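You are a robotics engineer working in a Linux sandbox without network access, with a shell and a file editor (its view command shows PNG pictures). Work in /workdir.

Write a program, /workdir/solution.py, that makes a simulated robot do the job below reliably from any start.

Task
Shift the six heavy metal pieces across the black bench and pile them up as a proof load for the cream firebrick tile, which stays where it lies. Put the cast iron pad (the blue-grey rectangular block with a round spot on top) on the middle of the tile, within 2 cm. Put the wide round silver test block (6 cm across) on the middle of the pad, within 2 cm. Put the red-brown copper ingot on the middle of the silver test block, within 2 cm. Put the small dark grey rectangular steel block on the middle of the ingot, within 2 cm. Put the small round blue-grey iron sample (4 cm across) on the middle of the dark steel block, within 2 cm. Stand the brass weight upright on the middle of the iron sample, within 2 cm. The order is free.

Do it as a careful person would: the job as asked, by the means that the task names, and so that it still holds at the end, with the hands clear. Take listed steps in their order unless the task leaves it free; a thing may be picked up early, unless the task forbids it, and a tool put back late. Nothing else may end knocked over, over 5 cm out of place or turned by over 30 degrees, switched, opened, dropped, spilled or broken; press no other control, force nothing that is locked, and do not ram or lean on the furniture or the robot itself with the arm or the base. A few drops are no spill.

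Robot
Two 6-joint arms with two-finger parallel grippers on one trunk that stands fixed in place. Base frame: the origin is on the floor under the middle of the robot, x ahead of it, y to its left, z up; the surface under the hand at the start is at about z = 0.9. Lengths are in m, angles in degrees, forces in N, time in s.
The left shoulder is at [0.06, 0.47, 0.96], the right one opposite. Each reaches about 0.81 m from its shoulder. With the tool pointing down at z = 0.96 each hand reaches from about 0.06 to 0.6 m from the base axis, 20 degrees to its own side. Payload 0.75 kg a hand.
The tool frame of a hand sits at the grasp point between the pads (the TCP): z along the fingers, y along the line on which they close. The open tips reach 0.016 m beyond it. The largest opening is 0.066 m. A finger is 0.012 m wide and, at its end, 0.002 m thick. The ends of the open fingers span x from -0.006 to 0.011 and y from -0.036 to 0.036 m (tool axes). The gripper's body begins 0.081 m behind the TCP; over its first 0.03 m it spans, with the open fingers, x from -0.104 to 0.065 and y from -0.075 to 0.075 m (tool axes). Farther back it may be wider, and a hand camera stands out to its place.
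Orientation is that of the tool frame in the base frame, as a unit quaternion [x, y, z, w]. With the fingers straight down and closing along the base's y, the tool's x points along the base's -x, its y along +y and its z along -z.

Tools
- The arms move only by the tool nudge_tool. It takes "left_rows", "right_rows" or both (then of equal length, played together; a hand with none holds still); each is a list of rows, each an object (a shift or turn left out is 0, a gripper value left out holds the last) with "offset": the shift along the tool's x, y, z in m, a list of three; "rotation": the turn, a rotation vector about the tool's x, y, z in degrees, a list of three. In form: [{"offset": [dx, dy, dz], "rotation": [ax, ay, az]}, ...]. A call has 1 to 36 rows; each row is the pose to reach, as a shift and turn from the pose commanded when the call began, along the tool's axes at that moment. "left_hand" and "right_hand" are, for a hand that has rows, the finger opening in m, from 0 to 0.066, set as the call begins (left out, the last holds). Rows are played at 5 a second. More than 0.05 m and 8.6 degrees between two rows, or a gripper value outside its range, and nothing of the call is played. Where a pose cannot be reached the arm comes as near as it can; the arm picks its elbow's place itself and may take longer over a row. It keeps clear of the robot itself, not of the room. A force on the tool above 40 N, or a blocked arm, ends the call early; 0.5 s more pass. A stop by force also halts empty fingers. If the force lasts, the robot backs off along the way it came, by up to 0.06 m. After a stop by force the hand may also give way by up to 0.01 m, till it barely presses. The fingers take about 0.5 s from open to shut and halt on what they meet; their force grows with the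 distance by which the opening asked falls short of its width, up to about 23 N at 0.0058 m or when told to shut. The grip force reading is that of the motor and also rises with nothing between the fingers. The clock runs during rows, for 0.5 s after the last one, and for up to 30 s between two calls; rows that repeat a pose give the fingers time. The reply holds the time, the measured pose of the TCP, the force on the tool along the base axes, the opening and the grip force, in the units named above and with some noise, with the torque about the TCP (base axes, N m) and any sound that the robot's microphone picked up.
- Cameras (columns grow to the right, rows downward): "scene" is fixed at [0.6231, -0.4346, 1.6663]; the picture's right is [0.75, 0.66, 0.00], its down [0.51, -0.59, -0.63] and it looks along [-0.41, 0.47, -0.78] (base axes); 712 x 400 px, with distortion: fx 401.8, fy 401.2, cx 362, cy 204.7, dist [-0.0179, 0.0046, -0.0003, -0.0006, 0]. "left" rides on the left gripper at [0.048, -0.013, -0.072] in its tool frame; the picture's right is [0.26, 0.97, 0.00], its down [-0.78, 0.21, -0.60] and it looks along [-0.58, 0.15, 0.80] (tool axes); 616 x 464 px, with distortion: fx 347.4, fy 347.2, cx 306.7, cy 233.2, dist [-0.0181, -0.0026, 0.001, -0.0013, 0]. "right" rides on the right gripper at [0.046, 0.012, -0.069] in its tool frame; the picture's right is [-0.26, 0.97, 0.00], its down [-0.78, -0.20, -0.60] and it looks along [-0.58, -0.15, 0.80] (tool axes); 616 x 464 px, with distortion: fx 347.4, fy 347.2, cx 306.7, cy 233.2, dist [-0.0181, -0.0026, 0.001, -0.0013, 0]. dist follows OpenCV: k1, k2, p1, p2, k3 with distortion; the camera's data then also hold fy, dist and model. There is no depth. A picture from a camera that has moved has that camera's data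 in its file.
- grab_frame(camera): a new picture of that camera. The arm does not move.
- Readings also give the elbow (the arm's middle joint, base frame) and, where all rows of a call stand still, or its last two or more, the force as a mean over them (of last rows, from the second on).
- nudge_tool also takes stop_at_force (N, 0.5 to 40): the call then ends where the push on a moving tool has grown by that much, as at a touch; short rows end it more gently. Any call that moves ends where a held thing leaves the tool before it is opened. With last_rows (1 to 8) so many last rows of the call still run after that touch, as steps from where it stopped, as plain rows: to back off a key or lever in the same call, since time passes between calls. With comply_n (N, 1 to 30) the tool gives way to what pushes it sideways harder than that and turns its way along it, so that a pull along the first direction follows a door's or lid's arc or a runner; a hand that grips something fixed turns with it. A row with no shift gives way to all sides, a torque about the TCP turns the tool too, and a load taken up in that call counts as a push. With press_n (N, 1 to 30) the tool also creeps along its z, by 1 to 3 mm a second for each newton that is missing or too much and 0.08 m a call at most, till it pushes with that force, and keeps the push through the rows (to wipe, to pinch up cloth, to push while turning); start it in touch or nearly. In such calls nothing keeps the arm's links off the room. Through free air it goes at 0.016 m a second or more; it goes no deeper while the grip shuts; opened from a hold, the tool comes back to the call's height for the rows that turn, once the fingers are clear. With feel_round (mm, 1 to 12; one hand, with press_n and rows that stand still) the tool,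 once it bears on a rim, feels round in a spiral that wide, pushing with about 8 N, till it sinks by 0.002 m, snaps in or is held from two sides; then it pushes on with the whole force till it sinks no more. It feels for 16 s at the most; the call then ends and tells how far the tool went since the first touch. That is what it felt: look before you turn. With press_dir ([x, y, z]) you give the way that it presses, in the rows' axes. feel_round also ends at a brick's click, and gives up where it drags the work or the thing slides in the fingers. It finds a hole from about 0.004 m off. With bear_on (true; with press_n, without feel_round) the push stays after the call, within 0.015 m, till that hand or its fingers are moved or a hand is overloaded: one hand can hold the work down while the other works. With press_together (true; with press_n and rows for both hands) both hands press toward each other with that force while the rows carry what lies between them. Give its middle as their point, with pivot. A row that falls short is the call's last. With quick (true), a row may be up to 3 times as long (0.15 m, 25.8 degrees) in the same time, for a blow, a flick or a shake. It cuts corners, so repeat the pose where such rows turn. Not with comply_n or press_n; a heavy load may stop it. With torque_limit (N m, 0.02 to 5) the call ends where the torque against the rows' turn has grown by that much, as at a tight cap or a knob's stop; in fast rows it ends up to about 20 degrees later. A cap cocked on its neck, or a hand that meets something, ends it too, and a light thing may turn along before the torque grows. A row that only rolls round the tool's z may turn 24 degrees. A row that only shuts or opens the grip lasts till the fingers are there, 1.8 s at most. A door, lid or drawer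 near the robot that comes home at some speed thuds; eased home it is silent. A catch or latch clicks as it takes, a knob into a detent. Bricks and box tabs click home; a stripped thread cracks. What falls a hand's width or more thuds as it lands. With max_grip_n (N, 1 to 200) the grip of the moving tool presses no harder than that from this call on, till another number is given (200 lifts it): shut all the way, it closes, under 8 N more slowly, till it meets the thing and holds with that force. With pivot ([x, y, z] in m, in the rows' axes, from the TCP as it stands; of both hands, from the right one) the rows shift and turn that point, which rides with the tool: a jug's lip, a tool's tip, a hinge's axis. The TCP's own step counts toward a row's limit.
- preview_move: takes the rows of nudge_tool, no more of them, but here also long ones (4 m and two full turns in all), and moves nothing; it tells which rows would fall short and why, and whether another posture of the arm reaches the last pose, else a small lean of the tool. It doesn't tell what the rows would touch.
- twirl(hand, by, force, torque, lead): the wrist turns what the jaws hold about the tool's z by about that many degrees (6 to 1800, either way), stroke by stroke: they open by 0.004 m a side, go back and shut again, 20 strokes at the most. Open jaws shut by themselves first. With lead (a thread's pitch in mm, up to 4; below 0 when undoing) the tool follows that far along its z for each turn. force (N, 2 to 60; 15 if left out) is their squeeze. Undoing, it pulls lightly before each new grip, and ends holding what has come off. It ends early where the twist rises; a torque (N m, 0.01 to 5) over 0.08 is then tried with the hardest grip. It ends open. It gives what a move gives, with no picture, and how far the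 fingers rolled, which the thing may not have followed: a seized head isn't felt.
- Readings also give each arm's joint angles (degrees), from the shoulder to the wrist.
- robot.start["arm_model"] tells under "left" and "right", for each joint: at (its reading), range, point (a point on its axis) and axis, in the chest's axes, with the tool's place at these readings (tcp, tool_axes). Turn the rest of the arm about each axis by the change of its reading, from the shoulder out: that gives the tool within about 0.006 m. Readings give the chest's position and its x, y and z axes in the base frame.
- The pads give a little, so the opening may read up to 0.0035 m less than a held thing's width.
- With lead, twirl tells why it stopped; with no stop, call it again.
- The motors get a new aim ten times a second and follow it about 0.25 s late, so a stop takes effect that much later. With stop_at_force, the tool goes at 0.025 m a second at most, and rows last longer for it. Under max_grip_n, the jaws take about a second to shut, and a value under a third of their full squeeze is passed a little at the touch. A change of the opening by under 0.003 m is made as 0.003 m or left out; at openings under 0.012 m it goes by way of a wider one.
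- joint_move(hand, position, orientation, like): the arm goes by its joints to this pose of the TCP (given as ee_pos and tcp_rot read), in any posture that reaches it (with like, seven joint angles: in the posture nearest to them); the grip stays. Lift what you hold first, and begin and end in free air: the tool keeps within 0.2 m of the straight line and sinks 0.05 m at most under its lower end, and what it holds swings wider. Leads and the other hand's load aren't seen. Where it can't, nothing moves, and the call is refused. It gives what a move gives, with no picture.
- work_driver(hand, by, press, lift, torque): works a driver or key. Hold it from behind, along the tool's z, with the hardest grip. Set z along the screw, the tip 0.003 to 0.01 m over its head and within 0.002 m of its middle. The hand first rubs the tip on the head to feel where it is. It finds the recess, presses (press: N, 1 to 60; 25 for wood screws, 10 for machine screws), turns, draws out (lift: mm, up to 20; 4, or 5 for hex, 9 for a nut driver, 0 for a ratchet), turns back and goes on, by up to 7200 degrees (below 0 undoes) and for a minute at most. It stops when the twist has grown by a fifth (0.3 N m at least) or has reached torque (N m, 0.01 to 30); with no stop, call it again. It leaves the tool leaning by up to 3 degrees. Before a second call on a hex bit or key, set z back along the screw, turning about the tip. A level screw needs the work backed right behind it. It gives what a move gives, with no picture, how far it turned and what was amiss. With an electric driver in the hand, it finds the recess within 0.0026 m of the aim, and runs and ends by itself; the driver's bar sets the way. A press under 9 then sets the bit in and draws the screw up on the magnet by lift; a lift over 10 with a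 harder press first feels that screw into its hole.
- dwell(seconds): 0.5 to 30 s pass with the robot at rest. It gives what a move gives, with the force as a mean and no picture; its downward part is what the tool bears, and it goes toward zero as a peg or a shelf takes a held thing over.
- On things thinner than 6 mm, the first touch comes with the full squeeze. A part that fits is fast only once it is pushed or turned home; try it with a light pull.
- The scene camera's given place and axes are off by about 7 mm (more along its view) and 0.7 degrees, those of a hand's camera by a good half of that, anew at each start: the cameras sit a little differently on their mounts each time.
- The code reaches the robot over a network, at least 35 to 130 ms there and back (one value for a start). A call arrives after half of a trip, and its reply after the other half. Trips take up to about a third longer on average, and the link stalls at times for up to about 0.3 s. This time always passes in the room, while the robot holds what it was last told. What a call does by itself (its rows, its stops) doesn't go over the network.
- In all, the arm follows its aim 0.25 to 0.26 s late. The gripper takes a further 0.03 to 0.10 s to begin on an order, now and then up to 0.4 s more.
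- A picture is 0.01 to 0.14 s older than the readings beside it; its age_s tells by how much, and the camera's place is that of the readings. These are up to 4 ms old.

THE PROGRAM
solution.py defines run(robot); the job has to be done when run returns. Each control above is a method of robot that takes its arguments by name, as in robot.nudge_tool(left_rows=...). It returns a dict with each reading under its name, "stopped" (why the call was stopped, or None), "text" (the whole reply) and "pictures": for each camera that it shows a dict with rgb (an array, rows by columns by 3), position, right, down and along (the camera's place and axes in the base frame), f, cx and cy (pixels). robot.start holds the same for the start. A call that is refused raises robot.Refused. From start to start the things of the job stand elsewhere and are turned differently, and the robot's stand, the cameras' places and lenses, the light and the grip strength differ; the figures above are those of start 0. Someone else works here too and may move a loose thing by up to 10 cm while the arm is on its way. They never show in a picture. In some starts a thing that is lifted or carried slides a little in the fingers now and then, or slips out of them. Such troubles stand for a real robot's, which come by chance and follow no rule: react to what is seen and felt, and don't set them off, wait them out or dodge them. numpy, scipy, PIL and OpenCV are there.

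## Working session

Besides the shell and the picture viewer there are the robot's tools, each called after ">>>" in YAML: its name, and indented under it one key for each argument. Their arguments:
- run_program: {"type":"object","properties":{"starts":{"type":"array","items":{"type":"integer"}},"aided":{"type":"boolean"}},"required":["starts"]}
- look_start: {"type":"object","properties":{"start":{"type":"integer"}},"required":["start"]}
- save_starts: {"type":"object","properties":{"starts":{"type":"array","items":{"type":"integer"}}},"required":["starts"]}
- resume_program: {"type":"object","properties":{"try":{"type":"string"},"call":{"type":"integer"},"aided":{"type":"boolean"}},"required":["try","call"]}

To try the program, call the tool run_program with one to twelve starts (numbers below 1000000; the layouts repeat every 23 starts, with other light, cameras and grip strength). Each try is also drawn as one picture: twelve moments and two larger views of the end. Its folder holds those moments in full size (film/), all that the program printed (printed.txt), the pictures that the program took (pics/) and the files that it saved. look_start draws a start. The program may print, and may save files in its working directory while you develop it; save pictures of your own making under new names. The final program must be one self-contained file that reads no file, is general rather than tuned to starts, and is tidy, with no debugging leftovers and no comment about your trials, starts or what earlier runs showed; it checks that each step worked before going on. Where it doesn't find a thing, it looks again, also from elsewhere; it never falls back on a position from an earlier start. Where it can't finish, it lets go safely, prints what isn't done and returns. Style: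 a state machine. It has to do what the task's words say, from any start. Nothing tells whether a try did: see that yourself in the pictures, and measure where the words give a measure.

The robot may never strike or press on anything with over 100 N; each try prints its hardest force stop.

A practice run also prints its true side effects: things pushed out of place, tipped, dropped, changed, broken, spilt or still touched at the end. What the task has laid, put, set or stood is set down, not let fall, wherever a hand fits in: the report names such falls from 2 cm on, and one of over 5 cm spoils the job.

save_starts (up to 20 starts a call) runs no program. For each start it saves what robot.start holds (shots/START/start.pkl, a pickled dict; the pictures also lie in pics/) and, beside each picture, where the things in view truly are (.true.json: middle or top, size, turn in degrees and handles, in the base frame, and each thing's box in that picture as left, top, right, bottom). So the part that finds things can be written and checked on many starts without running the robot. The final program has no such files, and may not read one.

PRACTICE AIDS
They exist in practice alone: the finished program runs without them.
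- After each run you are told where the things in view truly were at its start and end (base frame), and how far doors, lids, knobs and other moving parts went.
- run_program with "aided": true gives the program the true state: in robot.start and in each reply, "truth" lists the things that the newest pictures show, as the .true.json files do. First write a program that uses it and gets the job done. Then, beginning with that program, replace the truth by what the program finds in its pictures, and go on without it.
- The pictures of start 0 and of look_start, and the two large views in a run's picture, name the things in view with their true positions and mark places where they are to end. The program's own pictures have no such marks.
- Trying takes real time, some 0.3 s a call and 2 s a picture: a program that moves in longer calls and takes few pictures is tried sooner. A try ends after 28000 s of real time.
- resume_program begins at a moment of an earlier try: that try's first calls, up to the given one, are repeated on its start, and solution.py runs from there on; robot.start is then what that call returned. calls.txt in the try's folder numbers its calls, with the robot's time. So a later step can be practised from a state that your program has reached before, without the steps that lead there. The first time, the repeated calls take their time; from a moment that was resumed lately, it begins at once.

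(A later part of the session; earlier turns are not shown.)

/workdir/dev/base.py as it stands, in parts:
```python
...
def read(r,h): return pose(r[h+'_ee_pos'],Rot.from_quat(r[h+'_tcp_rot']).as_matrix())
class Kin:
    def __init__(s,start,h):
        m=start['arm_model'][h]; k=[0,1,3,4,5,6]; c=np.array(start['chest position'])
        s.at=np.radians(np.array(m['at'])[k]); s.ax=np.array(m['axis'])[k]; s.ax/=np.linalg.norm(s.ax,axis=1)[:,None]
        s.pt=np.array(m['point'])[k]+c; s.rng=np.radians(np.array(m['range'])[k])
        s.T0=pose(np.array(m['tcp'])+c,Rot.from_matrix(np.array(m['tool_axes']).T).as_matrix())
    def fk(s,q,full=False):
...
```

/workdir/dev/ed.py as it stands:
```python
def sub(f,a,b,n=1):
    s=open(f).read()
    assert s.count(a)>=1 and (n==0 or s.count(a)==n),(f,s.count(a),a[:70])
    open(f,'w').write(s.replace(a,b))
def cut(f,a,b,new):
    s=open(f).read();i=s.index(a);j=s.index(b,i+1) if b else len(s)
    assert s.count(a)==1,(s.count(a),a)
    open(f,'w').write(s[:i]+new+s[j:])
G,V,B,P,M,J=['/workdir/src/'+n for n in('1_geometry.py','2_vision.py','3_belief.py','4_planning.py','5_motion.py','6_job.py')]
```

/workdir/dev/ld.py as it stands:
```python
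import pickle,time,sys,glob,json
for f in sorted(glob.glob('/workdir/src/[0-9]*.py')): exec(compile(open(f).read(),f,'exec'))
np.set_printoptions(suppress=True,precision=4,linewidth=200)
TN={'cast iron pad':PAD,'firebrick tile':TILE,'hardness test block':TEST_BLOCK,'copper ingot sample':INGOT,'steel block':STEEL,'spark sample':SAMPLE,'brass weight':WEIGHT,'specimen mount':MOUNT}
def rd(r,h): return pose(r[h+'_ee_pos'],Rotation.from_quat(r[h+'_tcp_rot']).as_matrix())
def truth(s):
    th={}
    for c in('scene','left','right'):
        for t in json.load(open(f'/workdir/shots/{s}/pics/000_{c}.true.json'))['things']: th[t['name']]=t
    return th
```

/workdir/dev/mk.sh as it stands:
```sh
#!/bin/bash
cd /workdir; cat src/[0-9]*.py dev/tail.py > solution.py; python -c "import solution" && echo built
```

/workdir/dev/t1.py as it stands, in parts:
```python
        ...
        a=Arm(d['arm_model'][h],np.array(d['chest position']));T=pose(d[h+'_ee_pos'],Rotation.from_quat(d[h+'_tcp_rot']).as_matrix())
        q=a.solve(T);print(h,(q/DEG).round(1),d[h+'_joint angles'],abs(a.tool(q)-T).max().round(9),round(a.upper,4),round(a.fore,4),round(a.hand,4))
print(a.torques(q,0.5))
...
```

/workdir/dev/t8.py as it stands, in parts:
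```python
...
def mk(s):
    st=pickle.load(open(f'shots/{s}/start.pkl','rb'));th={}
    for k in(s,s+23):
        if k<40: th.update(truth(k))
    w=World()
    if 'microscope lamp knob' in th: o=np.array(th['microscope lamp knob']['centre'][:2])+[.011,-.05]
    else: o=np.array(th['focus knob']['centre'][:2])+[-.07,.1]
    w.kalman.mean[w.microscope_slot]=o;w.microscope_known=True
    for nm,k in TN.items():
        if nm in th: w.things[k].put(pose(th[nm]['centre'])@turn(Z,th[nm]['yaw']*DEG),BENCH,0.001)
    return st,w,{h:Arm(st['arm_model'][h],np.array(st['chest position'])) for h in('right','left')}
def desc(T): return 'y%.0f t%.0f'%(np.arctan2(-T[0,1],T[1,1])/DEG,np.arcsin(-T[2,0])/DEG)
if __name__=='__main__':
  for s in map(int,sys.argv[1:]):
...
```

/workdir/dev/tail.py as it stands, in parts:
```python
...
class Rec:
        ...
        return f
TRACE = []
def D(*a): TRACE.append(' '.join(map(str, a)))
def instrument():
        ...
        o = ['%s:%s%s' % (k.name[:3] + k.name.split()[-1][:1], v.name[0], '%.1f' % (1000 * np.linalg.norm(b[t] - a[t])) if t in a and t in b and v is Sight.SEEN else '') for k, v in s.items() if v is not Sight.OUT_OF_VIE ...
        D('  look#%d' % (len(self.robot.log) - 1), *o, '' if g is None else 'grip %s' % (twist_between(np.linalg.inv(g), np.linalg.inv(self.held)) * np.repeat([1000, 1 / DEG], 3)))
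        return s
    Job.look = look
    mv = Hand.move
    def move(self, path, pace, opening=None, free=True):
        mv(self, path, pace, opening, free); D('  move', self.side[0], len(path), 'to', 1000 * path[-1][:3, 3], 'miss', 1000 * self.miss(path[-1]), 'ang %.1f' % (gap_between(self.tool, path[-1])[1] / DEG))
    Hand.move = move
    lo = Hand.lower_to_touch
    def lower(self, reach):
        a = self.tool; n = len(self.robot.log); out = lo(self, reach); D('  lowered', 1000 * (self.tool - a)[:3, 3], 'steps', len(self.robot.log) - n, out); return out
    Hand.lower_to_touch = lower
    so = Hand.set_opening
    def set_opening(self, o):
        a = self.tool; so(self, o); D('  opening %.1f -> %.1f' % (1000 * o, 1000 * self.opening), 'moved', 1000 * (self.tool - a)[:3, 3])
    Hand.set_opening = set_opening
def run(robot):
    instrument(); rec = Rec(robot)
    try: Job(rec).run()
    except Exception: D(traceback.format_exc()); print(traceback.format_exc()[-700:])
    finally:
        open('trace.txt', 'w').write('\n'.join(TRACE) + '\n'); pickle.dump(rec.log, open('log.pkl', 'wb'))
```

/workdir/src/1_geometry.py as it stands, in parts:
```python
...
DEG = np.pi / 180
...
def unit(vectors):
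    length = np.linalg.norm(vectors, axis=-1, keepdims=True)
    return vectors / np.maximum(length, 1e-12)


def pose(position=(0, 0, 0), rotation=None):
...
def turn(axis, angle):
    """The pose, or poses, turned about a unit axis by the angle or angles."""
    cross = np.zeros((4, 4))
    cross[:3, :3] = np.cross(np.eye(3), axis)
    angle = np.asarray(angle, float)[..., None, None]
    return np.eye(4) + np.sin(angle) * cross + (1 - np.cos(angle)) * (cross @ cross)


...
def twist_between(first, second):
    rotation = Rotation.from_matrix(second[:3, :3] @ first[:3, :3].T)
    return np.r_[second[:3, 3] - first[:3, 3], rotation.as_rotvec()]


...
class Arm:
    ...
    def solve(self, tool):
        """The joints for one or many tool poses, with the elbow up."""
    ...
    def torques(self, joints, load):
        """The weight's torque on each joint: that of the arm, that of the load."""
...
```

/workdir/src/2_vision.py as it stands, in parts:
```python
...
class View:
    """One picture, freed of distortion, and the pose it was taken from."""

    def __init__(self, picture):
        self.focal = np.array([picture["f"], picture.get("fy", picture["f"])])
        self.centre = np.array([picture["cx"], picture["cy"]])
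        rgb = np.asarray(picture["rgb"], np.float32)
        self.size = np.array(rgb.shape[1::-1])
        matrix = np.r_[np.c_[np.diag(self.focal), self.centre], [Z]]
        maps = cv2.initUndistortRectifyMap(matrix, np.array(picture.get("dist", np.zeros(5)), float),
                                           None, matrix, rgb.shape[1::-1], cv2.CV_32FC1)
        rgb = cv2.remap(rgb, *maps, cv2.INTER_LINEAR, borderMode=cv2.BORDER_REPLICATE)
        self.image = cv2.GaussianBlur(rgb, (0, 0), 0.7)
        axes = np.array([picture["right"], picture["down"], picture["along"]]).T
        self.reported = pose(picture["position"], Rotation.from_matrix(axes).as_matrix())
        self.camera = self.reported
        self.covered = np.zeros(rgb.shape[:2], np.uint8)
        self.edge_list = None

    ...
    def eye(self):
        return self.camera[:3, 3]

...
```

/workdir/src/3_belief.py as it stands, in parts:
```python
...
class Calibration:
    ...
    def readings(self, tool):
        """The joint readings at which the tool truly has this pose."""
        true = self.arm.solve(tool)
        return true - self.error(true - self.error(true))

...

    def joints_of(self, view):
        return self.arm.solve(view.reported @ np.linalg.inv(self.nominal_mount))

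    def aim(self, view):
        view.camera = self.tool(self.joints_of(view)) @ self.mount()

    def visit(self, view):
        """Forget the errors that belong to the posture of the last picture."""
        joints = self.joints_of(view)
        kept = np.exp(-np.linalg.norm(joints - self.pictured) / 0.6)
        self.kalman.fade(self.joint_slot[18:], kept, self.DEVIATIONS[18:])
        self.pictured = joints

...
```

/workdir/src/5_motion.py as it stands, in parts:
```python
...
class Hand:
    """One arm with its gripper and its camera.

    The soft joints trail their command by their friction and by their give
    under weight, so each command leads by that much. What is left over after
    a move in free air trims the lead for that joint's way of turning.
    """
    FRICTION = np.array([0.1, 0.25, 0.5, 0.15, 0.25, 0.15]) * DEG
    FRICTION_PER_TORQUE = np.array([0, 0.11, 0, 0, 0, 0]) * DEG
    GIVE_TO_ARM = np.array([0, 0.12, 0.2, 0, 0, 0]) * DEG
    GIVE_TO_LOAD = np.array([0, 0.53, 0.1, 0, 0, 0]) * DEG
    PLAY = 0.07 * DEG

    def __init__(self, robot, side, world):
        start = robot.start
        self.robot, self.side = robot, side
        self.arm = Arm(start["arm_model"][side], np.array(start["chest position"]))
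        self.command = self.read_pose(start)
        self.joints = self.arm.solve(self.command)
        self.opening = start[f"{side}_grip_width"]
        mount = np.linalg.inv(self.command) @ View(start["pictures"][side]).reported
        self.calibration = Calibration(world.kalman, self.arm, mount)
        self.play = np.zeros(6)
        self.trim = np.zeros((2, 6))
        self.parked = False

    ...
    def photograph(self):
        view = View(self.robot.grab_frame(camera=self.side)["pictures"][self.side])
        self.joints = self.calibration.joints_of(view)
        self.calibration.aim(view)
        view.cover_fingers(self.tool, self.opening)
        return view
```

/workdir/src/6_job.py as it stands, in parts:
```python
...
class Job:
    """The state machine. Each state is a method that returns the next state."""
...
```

```bash
cd /workdir && cat runs/009_start4/trace.txt
```

```text
== survey #1 t=0
  move r 1 to [ 235.  -124.2 1150. ] miss [-0.9  0.7 -5.2] ang 1.0
  move l 1 to [ 235.  125. 1150.] miss [ 0.5 -0.1 -6. ] ang 0.8
  move r 1 to [ 235. -498. 1150.] miss [-1.3  1.  -0.9] ang 0.2
  move l 1 to [ 235.  150. 1120.] miss [0.  1.7 2.2] ang 0.3
  move l 1 to [ 235.   30. 1120.] miss [-0.5  0.5  1.4] ang 0.4
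  move l 1 to [ 235.  100. 1120.] miss [0.1 1.9 1.2] ang 0.3
  move l 1 to [ 235.  200. 1120.] miss [-0.1  1.8 -3. ] ang 0.7
  move l 1 to [ 235.  280. 1120.] miss [-0.2 -0.  -0.1] ang 0.2
  move l 1 to [ 235.   498.4 1150. ] miss [-0.3 -0.3 -2.5] ang 0.5
  move r 1 to [ 235. -300. 1120.] miss [ 0.2 -0.5 -0.9] ang 0.2
  move r 1 to [ 235. -220. 1120.] miss [ 0.7 -0.5  0.2] ang 0.3
  move r 1 to [ 235. -150. 1120.] miss [ 2.  -1.1  0. ] ang 0.2
  move r 1 to [ 235.  -50. 1120.] miss [-0.5 -0.   1.1] ang 0.4
  move r 1 to [ 235. -100. 1120.] miss [-0.5 -2.3  3.2] ang 0.4
  world firebrick [349.2 -90.4 900. ] cast [ 372.  -246.8  900. ] silver [331.2  23.9 900. ] copper [ 447.7 -226.4  900. ] steel [304.3 108.3 900. ] iron [318.4 211.7 900. ] brass [ 529.5 -110.9  900. ] specimen [351.7 279.5 900. ] [388.8 158.9 900. ]
== choose #29 t=39
  plan cast iron pad right cost 0.2 yaw 90 tilt -0 imb 0.0 open 66 lift [ 0.  0. 30.] to firebrick tile
== approach #29 t=39
  move r 1 to [ 372.  -243.8  990. ] miss [-0.4 -1.  -1.1] ang 0.4
  look#30 firt:S3.7 casp:S2.5 silb:S4.5 copi:S3.0 steb:S5.1 
  move r 1 to [ 373.6 -243.   944. ] miss [-0.7 -0.2 -1.3] ang 0.1
  look#32 firt:S2.1 casp:S2.1 copi:S2.3 
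  move r 1 to [ 373.9 -242.9  944. ] miss [-0.6 -0.6  0.5] ang 0.3
  move r 1 to [ 373.9 -242.9  920. ] miss [-0.4  0.2 -1.1] ang 0.2
  look#35 casp:S2.1 
== grip #36 t=62
  opening 0.0 -> 49.7 moved [ 0.6 -2.2 -0.6]
== lift #37 t=64
  move r 1 to [ 374.5 -243.   950.4] miss [1.1 0.9 0.4] ang 0.2
  look#38 firt:S1.6 silb:S1.9 copi:S1.5 casp:S grip [-0.1  0.5 -1.1 -0.5 -0.1  0. ]
== carry #39 t=65
  move r 2 to [355.7 -87.6 991.8] miss [-0.3  1.  -3.3] ang 0.3
== set_down #40 t=72
  look#40 silb:S1.7 copi:S1.6 braw:S1.9 casp:S grip [ 0.1 -0.   0.  -0.2  0.5  0.2]
  move r 1 to [355.5 -87.4 963.8] miss [-0.5 -0.5 -3.3] ang 0.3
  move r 1 to [355.5 -87.4 963.8] miss [-0.2 -0.1  0.8] ang 0.2
  look#43 braw:S1.0 casp:S grip [ 0.  -0.1 -0.   0.3 -0.2 -0. ]
  move r 1 to [355.6 -87.4 955.8] miss [ 0.1  1.1 -1. ] ang 0.1
  lowered [ 0.8  0.2 -4.5] steps 3 True
== release #48 t=80
  opening 65.4 -> 65.8 moved [ 0.2 -0.1 -0.4]
  move r 1 to [ 356.7  -87.7 1022. ] miss [-0.1  0.4  6. ] ang 0.5
  look#50 firt:S0.4 casp:S0.8 silb:S0.7 copi:S0.3 braw:S0.6 
== choose #51 t=84
  plan silver test block right cost 2.0 yaw 75 tilt 20 imb 0.0 open 66 lift [ 0.  0. 30.] to cast iron pad
== approach #51 t=84
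  move r 1 to [327.1   1.6 988.2] miss [-0.8  0.9  5.5] ang 1.1
  look#52 silb:S1.7 steb:S1.7 iros:S1.7 spem:S1.7 
  move r 1 to [331.7  19.1 939.4] miss [-1.1 -0.4  2.7] ang 0.2
  look#54 silb:S1.9 steb:S1.9 iros:S2.0 spem:M 
  move r 1 to [331.7  19.1 939.4] miss [-0.   0.2  3.7] ang 0.4
  move r 1 to [331.7  19.1 939.4] miss [0.7 1.  3.6] ang 0.6
  move r 1 to [331.7  19.1 939.4] miss [-0.9 -1.9 -2. ] ang 0.6
  move r 1 to [331.7  19.1 939.4] miss [ 0.1  1.1 -0.2] ang 0.3
  move r 1 to [333.3  25.1 922.5] miss [-0.5 -0.5 -2.6] ang 0.2
  look#60 silb:S1.7 steb:S1.7 iros:S1.6 spem:M 
  move r 1 to [333.4  25.  922.5] miss [0.7 0.2 1.2] ang 0.1
== grip #62 t=98
  opening 0.0 -> 59.2 moved [ 0.3 -0.7  0. ]
== lift #63 t=100
  move r 1 to [332.9  24.1 951.3] miss [-1.6  0.2 -4.6] ang 0.5
  look#64 steb:S1.5 iros:S1.4 spem:S1.4 silb:S grip [ 1.1  0.3 -0.2 -0.  -0.5  0. ]
== carry #65 t=102
  move r 2 to [ 352.   -88.5 1013.4] miss [-0.4  0.2 -1.4] ang 0.0
== set_down #66 t=105
  look#66 casp:S1.1 braw:S1.6 spem:S1.7 silb:S grip [ 0.  -0.  -0.   0.1  0.1 -0.1]
  move r 1 to [351.9 -88.4 985.4] miss [ 0.1  2.2 -4.6] ang 0.2
  move r 1 to [351.9 -88.4 985.4] miss [ 0.5  0.7 -0.3] ang 0.2
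  look#69 firt:S1.5 casp:S1.6 spem:S1.9 silb:S grip [ 1.2 -0.4 -2.  -0.9  1.7  0.5]
  move r 1 to [351.5 -87.  976. ] miss [-0.   0.1 -0.4] ang 0.1
  lowered [-0.3 -0.6 -2.3] steps 2 True
== release #73 t=112
  opening 66.0 -> 66.1 moved [-0.7  0.3  3. ]
  move r 1 to [ 343.2 -109.4 1043.1] miss [-0.9 -1.   0.9] ang 0.3
  look#75 firt:S0.7 silb:S2.5 braw:S0.6 spem:S1.0 
== choose #76 t=116
  plan copper ingot right cost 0.0 yaw 89 tilt -0 imb 0.0 open 54 lift [ 0.  0. 30.] to silver test block
== approach #76 t=116
  move r 1 to [ 450.1 -223.2  990. ] miss [-0.9 -1.2  0.9] ang 0.1
  look#77 copi:S1.6 braw:S2.0 
  move r 1 to [ 450.1 -223.   946. ] miss [ 0.  -0.6  1.3] ang 0.3
  look#79 firt:S2.0 copi:S2.0 braw:S2.4 
  move r 1 to [ 450.2 -222.9  946. ] miss [ 1.  -1.1  1.2] ang 0.4
  move r 1 to [ 450.2 -222.9  946. ] miss [0.4 0.8 0.4] ang 0.2
  move r 1 to [ 450.2 -222.9  920. ] miss [-0.7  0.4 -0.7] ang 0.4
  look#83 copi:S2.1 
== grip #84 t=125
  opening 0.0 -> 35.7 moved [ 0.7 -1.9 -0.2]
== lift #85 t=127
  move r 1 to [ 451.  -223.1  950.4] miss [ 0.6 -0.1 -3.3] ang 0.6
  look#86 copi:S grip [ 0.2  0.4 -0.3 -0.3  0.8  0.3]
== carry #87 t=128
  move r 3 to [ 349.5  -82.8 1027.4] miss [ 0.4  0.7 -4.9] ang 0.5
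== set_down #88 t=133
  look#88 firt:S1.8 steb:S1.7 iros:S1.8 spem:S1.8 copi:S grip [-0.1  0.1 -0.3  0.3 -0.  -0. ]
  move r 1 to [349.8 -82.7 999.1] miss [-0.3 -0.3 -3.4] ang 0.7
  move r 1 to [349.8 -82.7 999.1] miss [-0.2  0.1  0.2] ang 0.2
  look#91 firt:S2.2 steb:S2.3 iros:S2.4 spem:M copi:S grip [ 0.   0.   0.3 -0.5  0.1  0. ]
  move r 1 to [349.7 -82.7 991.5] miss [-0.2  0.4 -2.5] ang 0.6
  move r 1 to [349.7 -82.7 991.5] miss [-0.7  0.5 -0.5] ang 0.1
  lowered [ 1.1  1.4 -0.8] steps 2 True
== release #96 t=140
  opening 52.1 -> 51.8 moved [ 0.6  1.6 -0.1]
  move r 1 to [ 351.6  -81.4 1060.8] miss [-0.5 -1.3  5.4] ang 0.5
  look#98 firt:S1.8 casp:S1.9 silb:S1.8 copi:S0.9 steb:S1.6 iros:S1.6 spem:S1.6 
== choose #99 t=145
  plan steel block left cost 2.5 yaw 6 tilt 40 imb 0.0 open 54 lift [ 0.  0. 30.] to copper ingot
== approach #99 t=145
  move r 1 to [ 235. -498. 1150.] miss [-1.5  0.6  1.1] ang 0.3
  move l 1 to [259.8 103.8 976.5] miss [0.1 0.3 1.3] ang 0.4
  look#101 steb:S0.9 iros:S1.1 
  move l 1 to [283.6 106.2 947.8] miss [1.1 0.3 1.5] ang 0.1
  look#103 steb:S0.3 iros:S0.3 
  move l 1 to [283.6 106.2 947.8] miss [-0.6  0.3  0.1] ang 0.3
  move l 1 to [304.5 108.2 922.8] miss [ 0.4 -0.1  0.5] ang 0.1
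  look#106 steb:S0.6 
== grip #107 t=161
  opening 0.0 -> 35.7 moved [ 0.1 -0.1 -0.8]
== lift #108 t=163
  move l 1 to [304.4 108.2 951.6] miss [ 0.6 -0.5  0.5] ang 0.5
  look#109 iros:S0.4 steb:S grip [-0.1  0.1 -0.6  0.2  0.7  0.1]
== carry #110 t=165
  move l 2 to [ 350.   -81.7 1051.1] miss [ 0.5 -1.1 -1.2] ang 0.3
== set_down #111 t=172
  look#111 copi:S2.8 braw:S3.4 steb:S grip [ 0.2 -0.1  0.1  0.  -0.3  0.1]
  move l 1 to [ 350.2  -81.7 1023.3] miss [-1.5 -1.1 -1.4] ang 0.2
  move l 1 to [ 350.2  -81.7 1023.3] miss [ 1.  -0.6  1.9] ang 0.4
  move l 1 to [ 350.2  -81.7 1023.3] miss [ 0.2  0.3 -0.3] ang 0.4
  look#115 copi:S0.8 braw:S0.7 steb:S grip [-0.1  0.   0.1  0.  -0.  -0.1]
  move l 1 to [ 350.1  -81.9 1015.4] miss [-0.3 -0.1 -0.5] ang 0.3
  lowered [ 1.  -1.6 -5.1] steps 3 True
== release #120 t=180
  opening 52.1 -> 52.5 moved [ 0.   0.  -0.7]
  move l 1 to [ 328.   -44.4 1063.6] miss [-1.2 -0.3  2.7] ang 0.3
  look#122 copi:S0.3 steb:S0.4 braw:S0.8 
== choose #123 t=185
  plan iron sample left cost 1.9 yaw -15 tilt 40 imb 0.0 open 60 lift [ 0.  0. 30.] to steel block
== approach #123 t=185
  move l 1 to [274.7 224.1 976.5] miss [-0.   0.1 -0.7] ang 0.2
  look#124 iros:S1.1 spem:S1.0 
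  move l 1 to [303.5 216.3 940.8] miss [0.5 1.2 0. ] ang 0.4
  look#126 iros:S0.4 
  move l 1 to [303.4 216.3 940.8] miss [-0.4  0.1  0.1] ang 0.1
  move l 1 to [318.  212.4 922.8] miss [0.2 0.9 0.5] ang 0.6
  look#129 iros:S0.4 
== grip #130 t=194
  opening 0.0 -> 40.6 moved [ 0.5 -0.6 -0.2]
== lift #131 t=196
  move l 1 to [318.3 210.5 952.1] miss [-0.8 -1.   0. ] ang 0.6
  look#132 spem:S0.7 iros:S grip [ 0.4  0.3 -0.3 -0.1 -0.7  0.2]
== carry #133 t=198
  move l 2 to [ 351.8  -85.2 1076.4] miss [1.4 0.5 2.2] ang 0.6
== set_down #134 t=206
  look#134 steb:S1.1 braw:S1.1 iros:S grip [ 0.2 -0.1 -0.3  0.1  0.5 -0.2]
  move l 1 to [ 351.8  -85.4 1048.3] miss [-0.5 -0.7 -0.5] ang 0.2
  look#136 steb:S0.6 braw:S0.6 iros:S grip [ 0.1 -0.  -0.2 -0.   0.2 -0. ]
  move l 1 to [ 351.9  -85.4 1040.2] miss [-0.4 -0.7 -2.5] ang 0.1
  move l 1 to [ 351.9  -85.4 1040.2] miss [-0.6  0.1 -1.3] ang 0.5
  lowered [-0.1 -0.3 -2. ] steps 2 True
== release #141 t=212
  opening 58.1 -> 58.4 moved [ 0.   0.  -0.2]
  move l 1 to [ 321.2  -54.5 1093.4] miss [-0.7  1.4  2.5] ang 0.2
  look#143 steb:S0.6 iros:S0.6 braw:S0.7 
== choose #144 t=217
  plan brass weight right cost 0.8 yaw 30 tilt 20 imb 0.0 open 58 lift [ 0.  0. 30.] to iron sample
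== approach #144 t=217
  move l 1 to [ 235.   498.4 1150. ] miss [ 0.9  0.3 -0.5] ang 0.5
  move r 1 to [ 512.2 -122.6 1002.3] miss [1.2 0.4 3.2] ang 0.6
  look#146 braw:S3.2 
  move r 1 to [ 524.  -115.9  964.7] miss [ 1.  -0.7  1.1] ang 0.6
  look#148 braw:S1.0 
  move r 1 to [ 524.  -115.9  964.7] miss [ 0.1 -0.3  1.4] ang 0.4
  move r 1 to [ 532.8 -110.8  936.5] miss [-0.7 -0.8  1. ] ang 0.3
  look#151 braw:S1.1 
== grip #152 t=233
  opening 0.0 -> 39.9 moved [ 0.7 -1.  -0.8]
== lift #153 t=235
  move r 1 to [ 534.2 -109.9  965.2] miss [ 0.6  0.3 -3.5] ang 0.2
  look#154 braw:S grip [-0.1  0.2 -0.2  0.1  0.6 -0.1]
== carry #155 t=236
  move r 2 to [ 354.6  -86.6 1107.7] miss [ 0.6  0.5 -0.1] ang 0.5
== set_down #156 t=241
  look#156 iros:S2.0 spem:S1.8 braw:S grip [-0.  -0.   0.1  0.2  0.1 -0.1]
  move r 1 to [ 354.3  -86.4 1079.7] miss [ 0.8 -0.5 -1.4] ang 0.2
  move r 1 to [ 354.3  -86.4 1079.7] miss [ 0.8 -0.2 -0.9] ang 0.3
  look#159 copi:S1.0 steb:S0.7 iros:S0.9 braw:S grip [-0.  -0.   0.1 -0.2  0.1  0.1]
  move r 1 to [ 354.1  -86.4 1071.8] miss [-0.3 -0.7 -0.4] ang 0.1
  lowered [-0.4 -0.9 -4.2] steps 3 True
== release #164 t=248
  opening 56.4 -> 57.0 moved [ 0.  -1.1  6.1]
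  move r 1 to [ 336.6 -104.9 1139.4] miss [-1.2 -1.5  2.4] ang 0.4
  look#166 copi:S0.8 steb:S0.8 braw:S0.6 
== choose #167 t=253
== inspect #167 t=253
  move r 1 to [ 324.  -110.1 1139.2] miss [ 0.2 -0.5 -1.3] ang 0.5
  look#168 copi:S0.9 steb:S0.8 braw:S0.9 
  world firebrick [351.7 -90.1 900. ] cast [351.6 -90.  932. ] silver [350.6 -87.4 952. ] copper [351.6 -84.6 967. ] steel [352.8 -86.2 989. ] iron [ 353.2  -87.  1014. ] brass [ 353.4  -85.6 1032. ] specimen [354.3 279.  900. ] [390.6 158.7 900. ]
== finish #169 t=254
  move r 1 to [ 235. -498. 1150.] miss [-0.4 -0.2  1.1] ang 0.3
```

View /workdir/runs/009_start4/film.png

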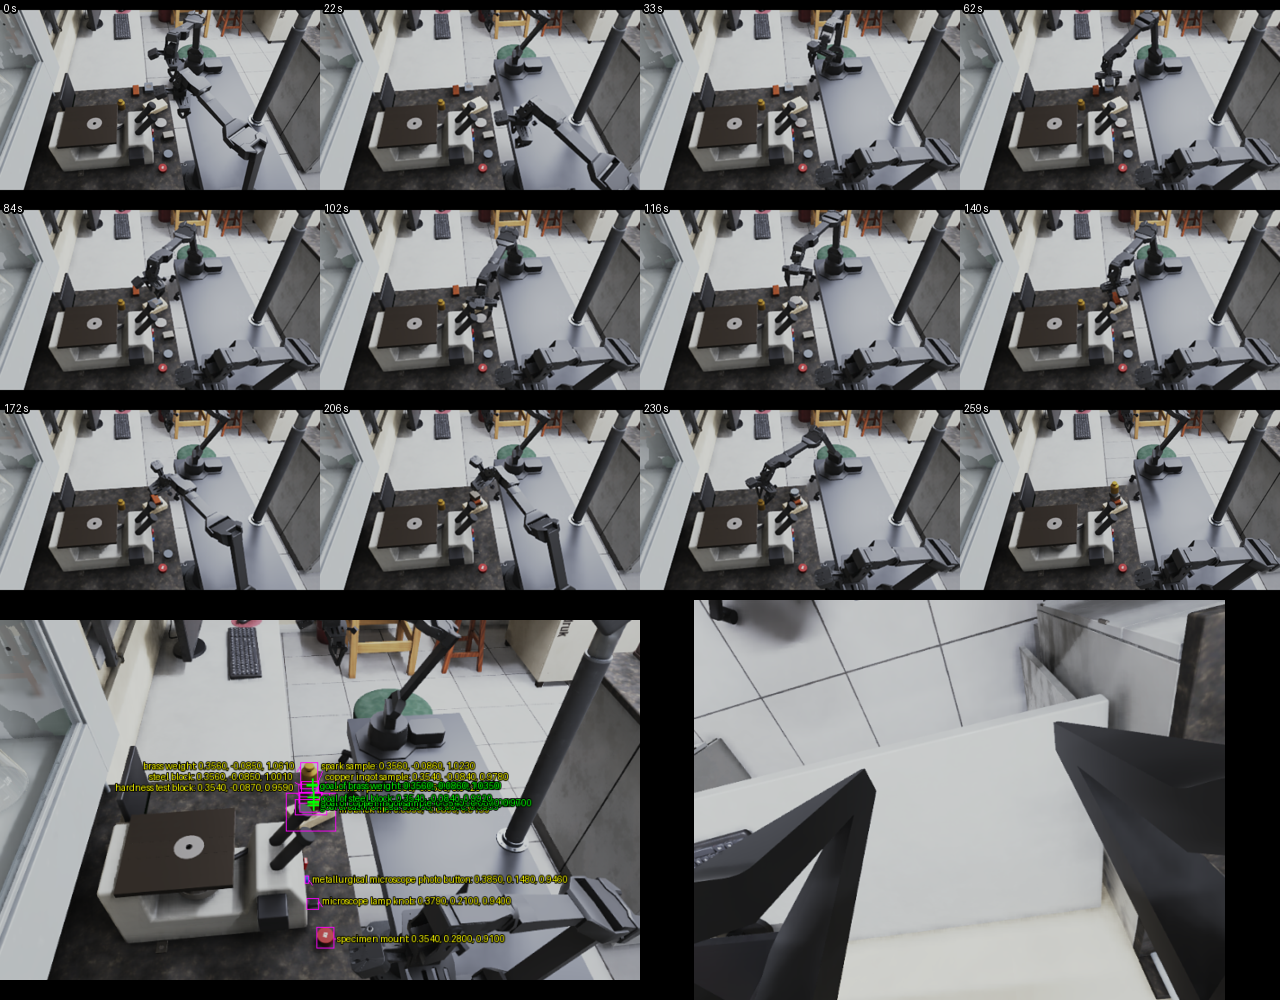

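```bash
cd /workdir && cat > dev/a1.py <<'E'
exec(open('dev/ld.py').read())
L=pickle.load(open(sys.argv[1]+'/log.pkl','rb'))
last=L[0][2]
def cam(p): return pose(p['position'],np.array([p['right'],p['down'],p['along']]).T)
for h in('left','right'):
    m=np.linalg.inv(rd(last,h))@cam(last['pictures'][h]);print(h,'start',1000*m[:3,3],m[:3,2])
k=0
for i,(n,a,r) in enumerate(L[1:],1):
    if n=='grab_frame':
        h=a['camera'];m=np.linalg.inv(rd(last,h))@cam(r['pictures'][h]);k+=1
        if k<8 or k%5==0: print(i,h,1000*m[:3,3],m[:3,2],r['pictures'][h].get('age_s'))
    else: last=r
print(L[0][2]['pictures']['right']['position'],L[0][2]['right_ee_pos'], [k for k in L[-2][2]], L[-2][2]['text'][:300])
E
python dev/a1.py runs/009_start4
```

```text
left start [ 48.6089 -12.8168 -72.414 ] [-0.5783  0.1506  0.8018]
right start [ 49.6039  13.5235 -71.8137] [-0.5775 -0.1553  0.8015]
1 right [ 49.6037  13.6235 -71.8145] [-0.5776 -0.1552  0.8015] 0.091
4 left [ 48.5289 -12.9118 -72.5187] [-0.578   0.151   0.8019] 0.099
9 left [ 48.1941 -12.8619 -72.5026] [-0.5771  0.1506  0.8026] 0.112
11 left [ 48.2445 -12.8873 -72.7849] [-0.577   0.1499  0.8029] 0.09
13 left [ 48.1505 -13.0685 -72.5607] [-0.5777  0.151   0.8021] 0.102
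15 left [ 48.0653 -13.0449 -72.7303] [-0.5767  0.1515  0.8028] 0.09
17 left [ 48.0958 -12.666  -72.4982] [-0.5779  0.1505  0.8021] 0.102
24 right [ 48.8808  14.0533 -72.2093] [-0.5765 -0.1563  0.802 ] 0.106
35 right [ 47.4315  13.9196 -71.7941] [-0.5755 -0.1525  0.8034] 0.087
52 right [ 48.2148  13.824  -71.9895] [-0.5755 -0.1541  0.8031] 0.096
69 right [ 48.2466  14.2128 -71.9873] [-0.5753 -0.1551  0.8031] 0.091
86 right [ 47.2365  13.9662 -72.1015] [-0.5753 -0.1545  0.8032] 0.087
103 left [ 48.3889 -12.7792 -72.6007] [-0.578   0.1503  0.8021] 0.111
122 left [ 48.1663 -12.5966 -72.4947] [-0.5778  0.1487  0.8026] 0.103
134 left [ 48.335  -12.866  -72.4544] [-0.5781  0.1501  0.802 ] 0.095
151 right [ 48.9448  14.1236 -72.0515] [-0.5763 -0.155   0.8024] 0.087
168 right [ 48.687   14.2082 -71.8145] [-0.5772 -0.1561  0.8015] 0.088
[ 0.2133 -0.1103  1.1825] [0.2625, -0.1243, 1.1105] ['stopped', 'text', 'taken', 'pictures'] taken
```

```bash
cd /workdir && cat > dev/a2.py <<'E'
exec(open('dev/ld.py').read())
L=pickle.load(open(sys.argv[1]+'/log.pkl','rb'))
last=st=L[0][2]
def cam(p): return pose(p['position'],Rotation.from_matrix(np.array([p['right'],p['down'],p['along']]).T).as_matrix())
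def fk(h,r):
    m=st['arm_model'][h];q=np.array(r[h+'_joint angles'])*DEG-np.array(m['at'])*DEG;T=np.eye(4);c=np.array(st['chest position'])
    for a,p,d in zip(m['axis'],np.array(m['point'])+c,q):
        if np.linalg.norm(a)>0: T=T@pose(p)@turn(unit(np.array(a)),d)@pose(-p)
    return T@pose(np.array(m['tcp'])+c,Rotation.from_matrix(np.array(m['tool_axes']).T).as_matrix())
R={h:[] for h in('left','right')}
tw=lambda T:twist_between(np.eye(4),T)*np.repeat([1000,1/DEG],3)
for i,(n,a,r) in enumerate(L[1:],1):
    if n=='grab_frame':
        h=a['camera'];C=cam(r['pictures'][h]);T=rd(last,h);F=fk(h,last);inv=np.linalg.inv
        R[h].append([inv(T)@C,inv(F)@C,inv(F)@T])
    else: last=r
for h in R:
    for j,n in enumerate(('read-cam','fk-cam','fk-read')):
        A=np.array([tw(x[j]@np.linalg.inv(R[h][0][j])) for x in R[h]]);print(h,n,'mean',A.mean(0).round(2),'std',A.std(0).round(2))
E
python dev/a2.py runs/009_start4
```

```text
left read-cam mean [-0.26  0.03  0.03  0.02  0.02  0.02] std [0.16 0.13 0.15 0.05 0.04 0.05]
left fk-cam mean [-0.05 -0.1  -0.22  0.09 -0.02 -0.02] std [0.31 0.32 0.24 0.06 0.05 0.04]
left fk-read mean [ 0.2  -0.13 -0.25  0.07 -0.04 -0.04] std [0.29 0.33 0.23 0.07 0.05 0.07]
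right read-cam mean [-1.18  0.35 -0.13 -0.03  0.11  0.  ] std [0.73 0.24 0.22 0.06 0.06 0.04]
right fk-cam mean [-1.6   0.6  -0.34 -0.06 -0.02  0.07] std [0.74 0.39 0.36 0.05 0.06 0.04]
right fk-read mean [-0.42  0.25 -0.21 -0.03 -0.13  0.07] std [0.25 0.3  0.29 0.06 0.06 0.05]
```

```bash
cd /workdir && python - <<'E'
s=open('dev/tail.py').read()
s=s.replace("    lo = Hand.lower_to_touch","""    pr = Hand.play_rows
    def play_rows(self, tools, opening, free):
        before = self.joints; pr(self, tools, opening, free)
        LAG.append((self.side, before, self.calibration.readings(tools[-1]), self.play, self.calibration.load, self.arm.solve(self.command), self.joints, free, self.arm.torques(self.joints, self.calibration.load)))
    Hand.play_rows = play_rows
    lo = Hand.lower_to_touch""").replace("TRACE = []","TRACE = []; LAG = []").replace("pickle.dump(rec.log, open('log.pkl', 'wb'))","pickle.dump(rec.log, open('log.pkl', 'wb')); pickle.dump(LAG, open('lag.pkl', 'wb'))")
open('dev/tail.py','w').write(s)
E
cat > dev/rp.py <<'E'
# replay a log through the current sources
exec(open('/workdir/dev/ld.py').read());exec(open('/workdir/dev/tail.py').read())
class End(BaseException): pass
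class Fake:
    class Refused(Exception): pass
    def __init__(s,L,upto=10**9): s.L=L;s.i=0;s.start=L[0][2];s.upto=upto
    def __getattr__(s,n):
        def f(**k):
            s.i+=1
            if s.i>=min(len(s.L),s.upto) or s.L[s.i][0]!=n: raise End(s.i)
            if isinstance(s.L[s.i][2],str): raise s.Refused(s.L[s.i][2])
            return s.L[s.i][2]
        return f
def replay(d,upto=10**9):
    L=pickle.load(open(d+'/log.pkl','rb'));job=Job(Rec(Fake(L,upto)))
    try: job.run()
    except End as e: D('replay ends at',e)
    return job,L
if __name__=='__main__':
    instrument();job,L=replay(sys.argv[1]);pickle.dump(LAG,open(sys.argv[1]+'/lag.pkl','wb'));print('\n'.join(TRACE[-int(sys.argv[2]):]))
E
time python dev/rp.py runs/009_start4 3
cat > dev/lagfit.py <<'E'
import pickle,sys,numpy as np
np.set_printoptions(suppress=True,precision=2,linewidth=200)
R=[(d,)+r for d in sys.argv[1:] for r in pickle.load(open(d+'/lag.pkl','rb')) if r[7]]
D=180/np.pi
for j in range(6):
    rows=[r for r in R if abs(r[4][j])==1 and abs(r[7][j]-r[2][j])*D>0.5 and np.sign(r[7][j]-r[2][j])==r[4][j]]
    A=np.array([[r[4][j],r[4][j]*abs(r[9][0][j]+r[9][1][j]),-r[9][0][j],-r[9][1][j]] for r in rows]);y=np.array([(r[6][j]-r[7][j])*D for r in rows])
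    if j==0: A=A[:,:1]
    c=np.linalg.solve(A.T@A+.05*np.eye(A.shape[1]),A.T@y);res=y-A@c;e=np.array([(r[7][j]-r[3][j])*D for r in rows])
    print(j,len(rows),'fr,fr/t,arm,load',c,'res %.2f'%res.std(),'err now %.2f'%np.sqrt((e**2).mean()),'torque rms',np.sqrt((A[:,2:]**2).mean(0)),'by hand',np.array([res[[r[0]==d and r[1]==h for r in rows]].mean() for d in sys.argv[1:] for h in('left','right')]))
E
python dev/lagfit.py runs/009_start4
```

```text
The pile is complete.
  world firebrick [351.7 -90.1 900. ] cast [351.6 -90.  932. ] silver [350.6 -87.4 952. ] copper [351.6 -84.6 967. ] steel [352.8 -86.2 989. ] iron [ 353.2  -87.  1014. ] brass [ 353.4  -85.6 1032. ] specimen [354.3 279.  900. ] [390.6 158.7 900. ]
== finish #169 t=254
  move r 1 to [ 235. -498. 1150.] miss [-0.4 -0.2  1.1] ang 0.3
0 30 fr,fr/t,arm,load [0.12] res 0.15 err now 0.16 torque rms [] by hand [0.06 0.02]
1 46 fr,fr/t,arm,load [0.5  0.09 0.2  0.28] res 0.13 err now 0.28 torque rms [6.1  1.37] by hand [0.01 0.02]
2 53 fr,fr/t,arm,load [0.37 0.02 0.13 0.11] res 0.22 err now 0.26 torque rms [3.65 0.97] by hand [ 0. -0.]
3 26 fr,fr/t,arm,load [0.1  0.21 0.36 0.62] res 0.16 err now 0.22 torque rms [0.27 0.09] by hand [0.06 0.02]
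4 58 fr,fr/t,arm,load [ 0.17  0.1  -0.04  0.84] res 0.20 err now 0.28 torque rms [0.28 0.14] by hand [0.01 0.03]
5 40 fr,fr/t,arm,load [ 0.17 -0.02  0.    0.  ] res 0.23 err now 0.29 torque rms [0. 0.] by hand [0.1  0.04]
real	0m18.272s
user	0m21.441s
sys	0m0.447s
```

```bash
cd /workdir && python - <<'E'
exec(open('dev/ed.py').read())
cut(M,"    FRICTION = np","    PLAY =",'''    FRICTION = np.array([0.12, 0.5, 0.4, 0.12, 0.18, 0.17]) * DEG
    FRICTION_PER_TORQUE = np.array([0, 0.08, 0.02, 0.1, 0.1, 0]) * DEG
    GIVE_TO_ARM = np.array([0, 0.19, 0.13, 0.3, 0, 0]) * DEG
    GIVE_TO_LOAD = np.array([0, 0.28, 0.12, 0.6, 0.8, 0]) * DEG
''')
sub(M,"""        self.joints = self.calibration.joints_of(view)
""","""        view.joints = self.joints
""")
cut(B,"    def joints_of(self, view):","    def aim(self","")
sub(B,"self.joints_of(view)","view.joints",0)
sub(B,"""        joints = view.joints
        kept = np.exp(-np.linalg.norm(joints - self.pictured) / 0.6)""","""        kept = np.exp(-np.linalg.norm(view.joints - self.pictured) / 0.6)""")
sub(B,"self.pictured = joints","self.pictured = view.joints")
sub(V,"    def __init__(self, picture):\n","    def __init__(self, picture, joints):\n        self.joints = joints\n")
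sub(V,'"""One picture, freed of distortion, and the pose it was taken from."""','"""One picture, freed of distortion, and the joint readings it was taken at."""')
sub(M,"""["pictures"][self.side])
        view.joints = self.joints
""","""["pictures"][self.side], self.joints)
""")
sub(M,'View(start["pictures"][side]).reported','View(start["pictures"][side], self.joints).reported')
E
dev/mk.sh; cat > dev/sm.py <<'E'
import sys,glob,re
for d in sys.argv[1:]:
  for f in sorted(glob.glob(f'/workdir/runs/{d}*/trace.txt')):
    T=open(f).read().split('\n');print(f.split('/')[-2],T[[i for i,l in enumerate(T) if l.startswith('==')][-1]])
    for i,l in enumerate(T):
        if l.startswith('==') : n=l.split()[2]
        if l.startswith('!!') or 'Error' in l: print('   ',n,l[:170])
        elif l.startswith('  plan') and (float(l.split('cost')[1].split()[0])>5 or l.endswith(']')): print('   ',n,l[:170])
E
```

```text
built
```

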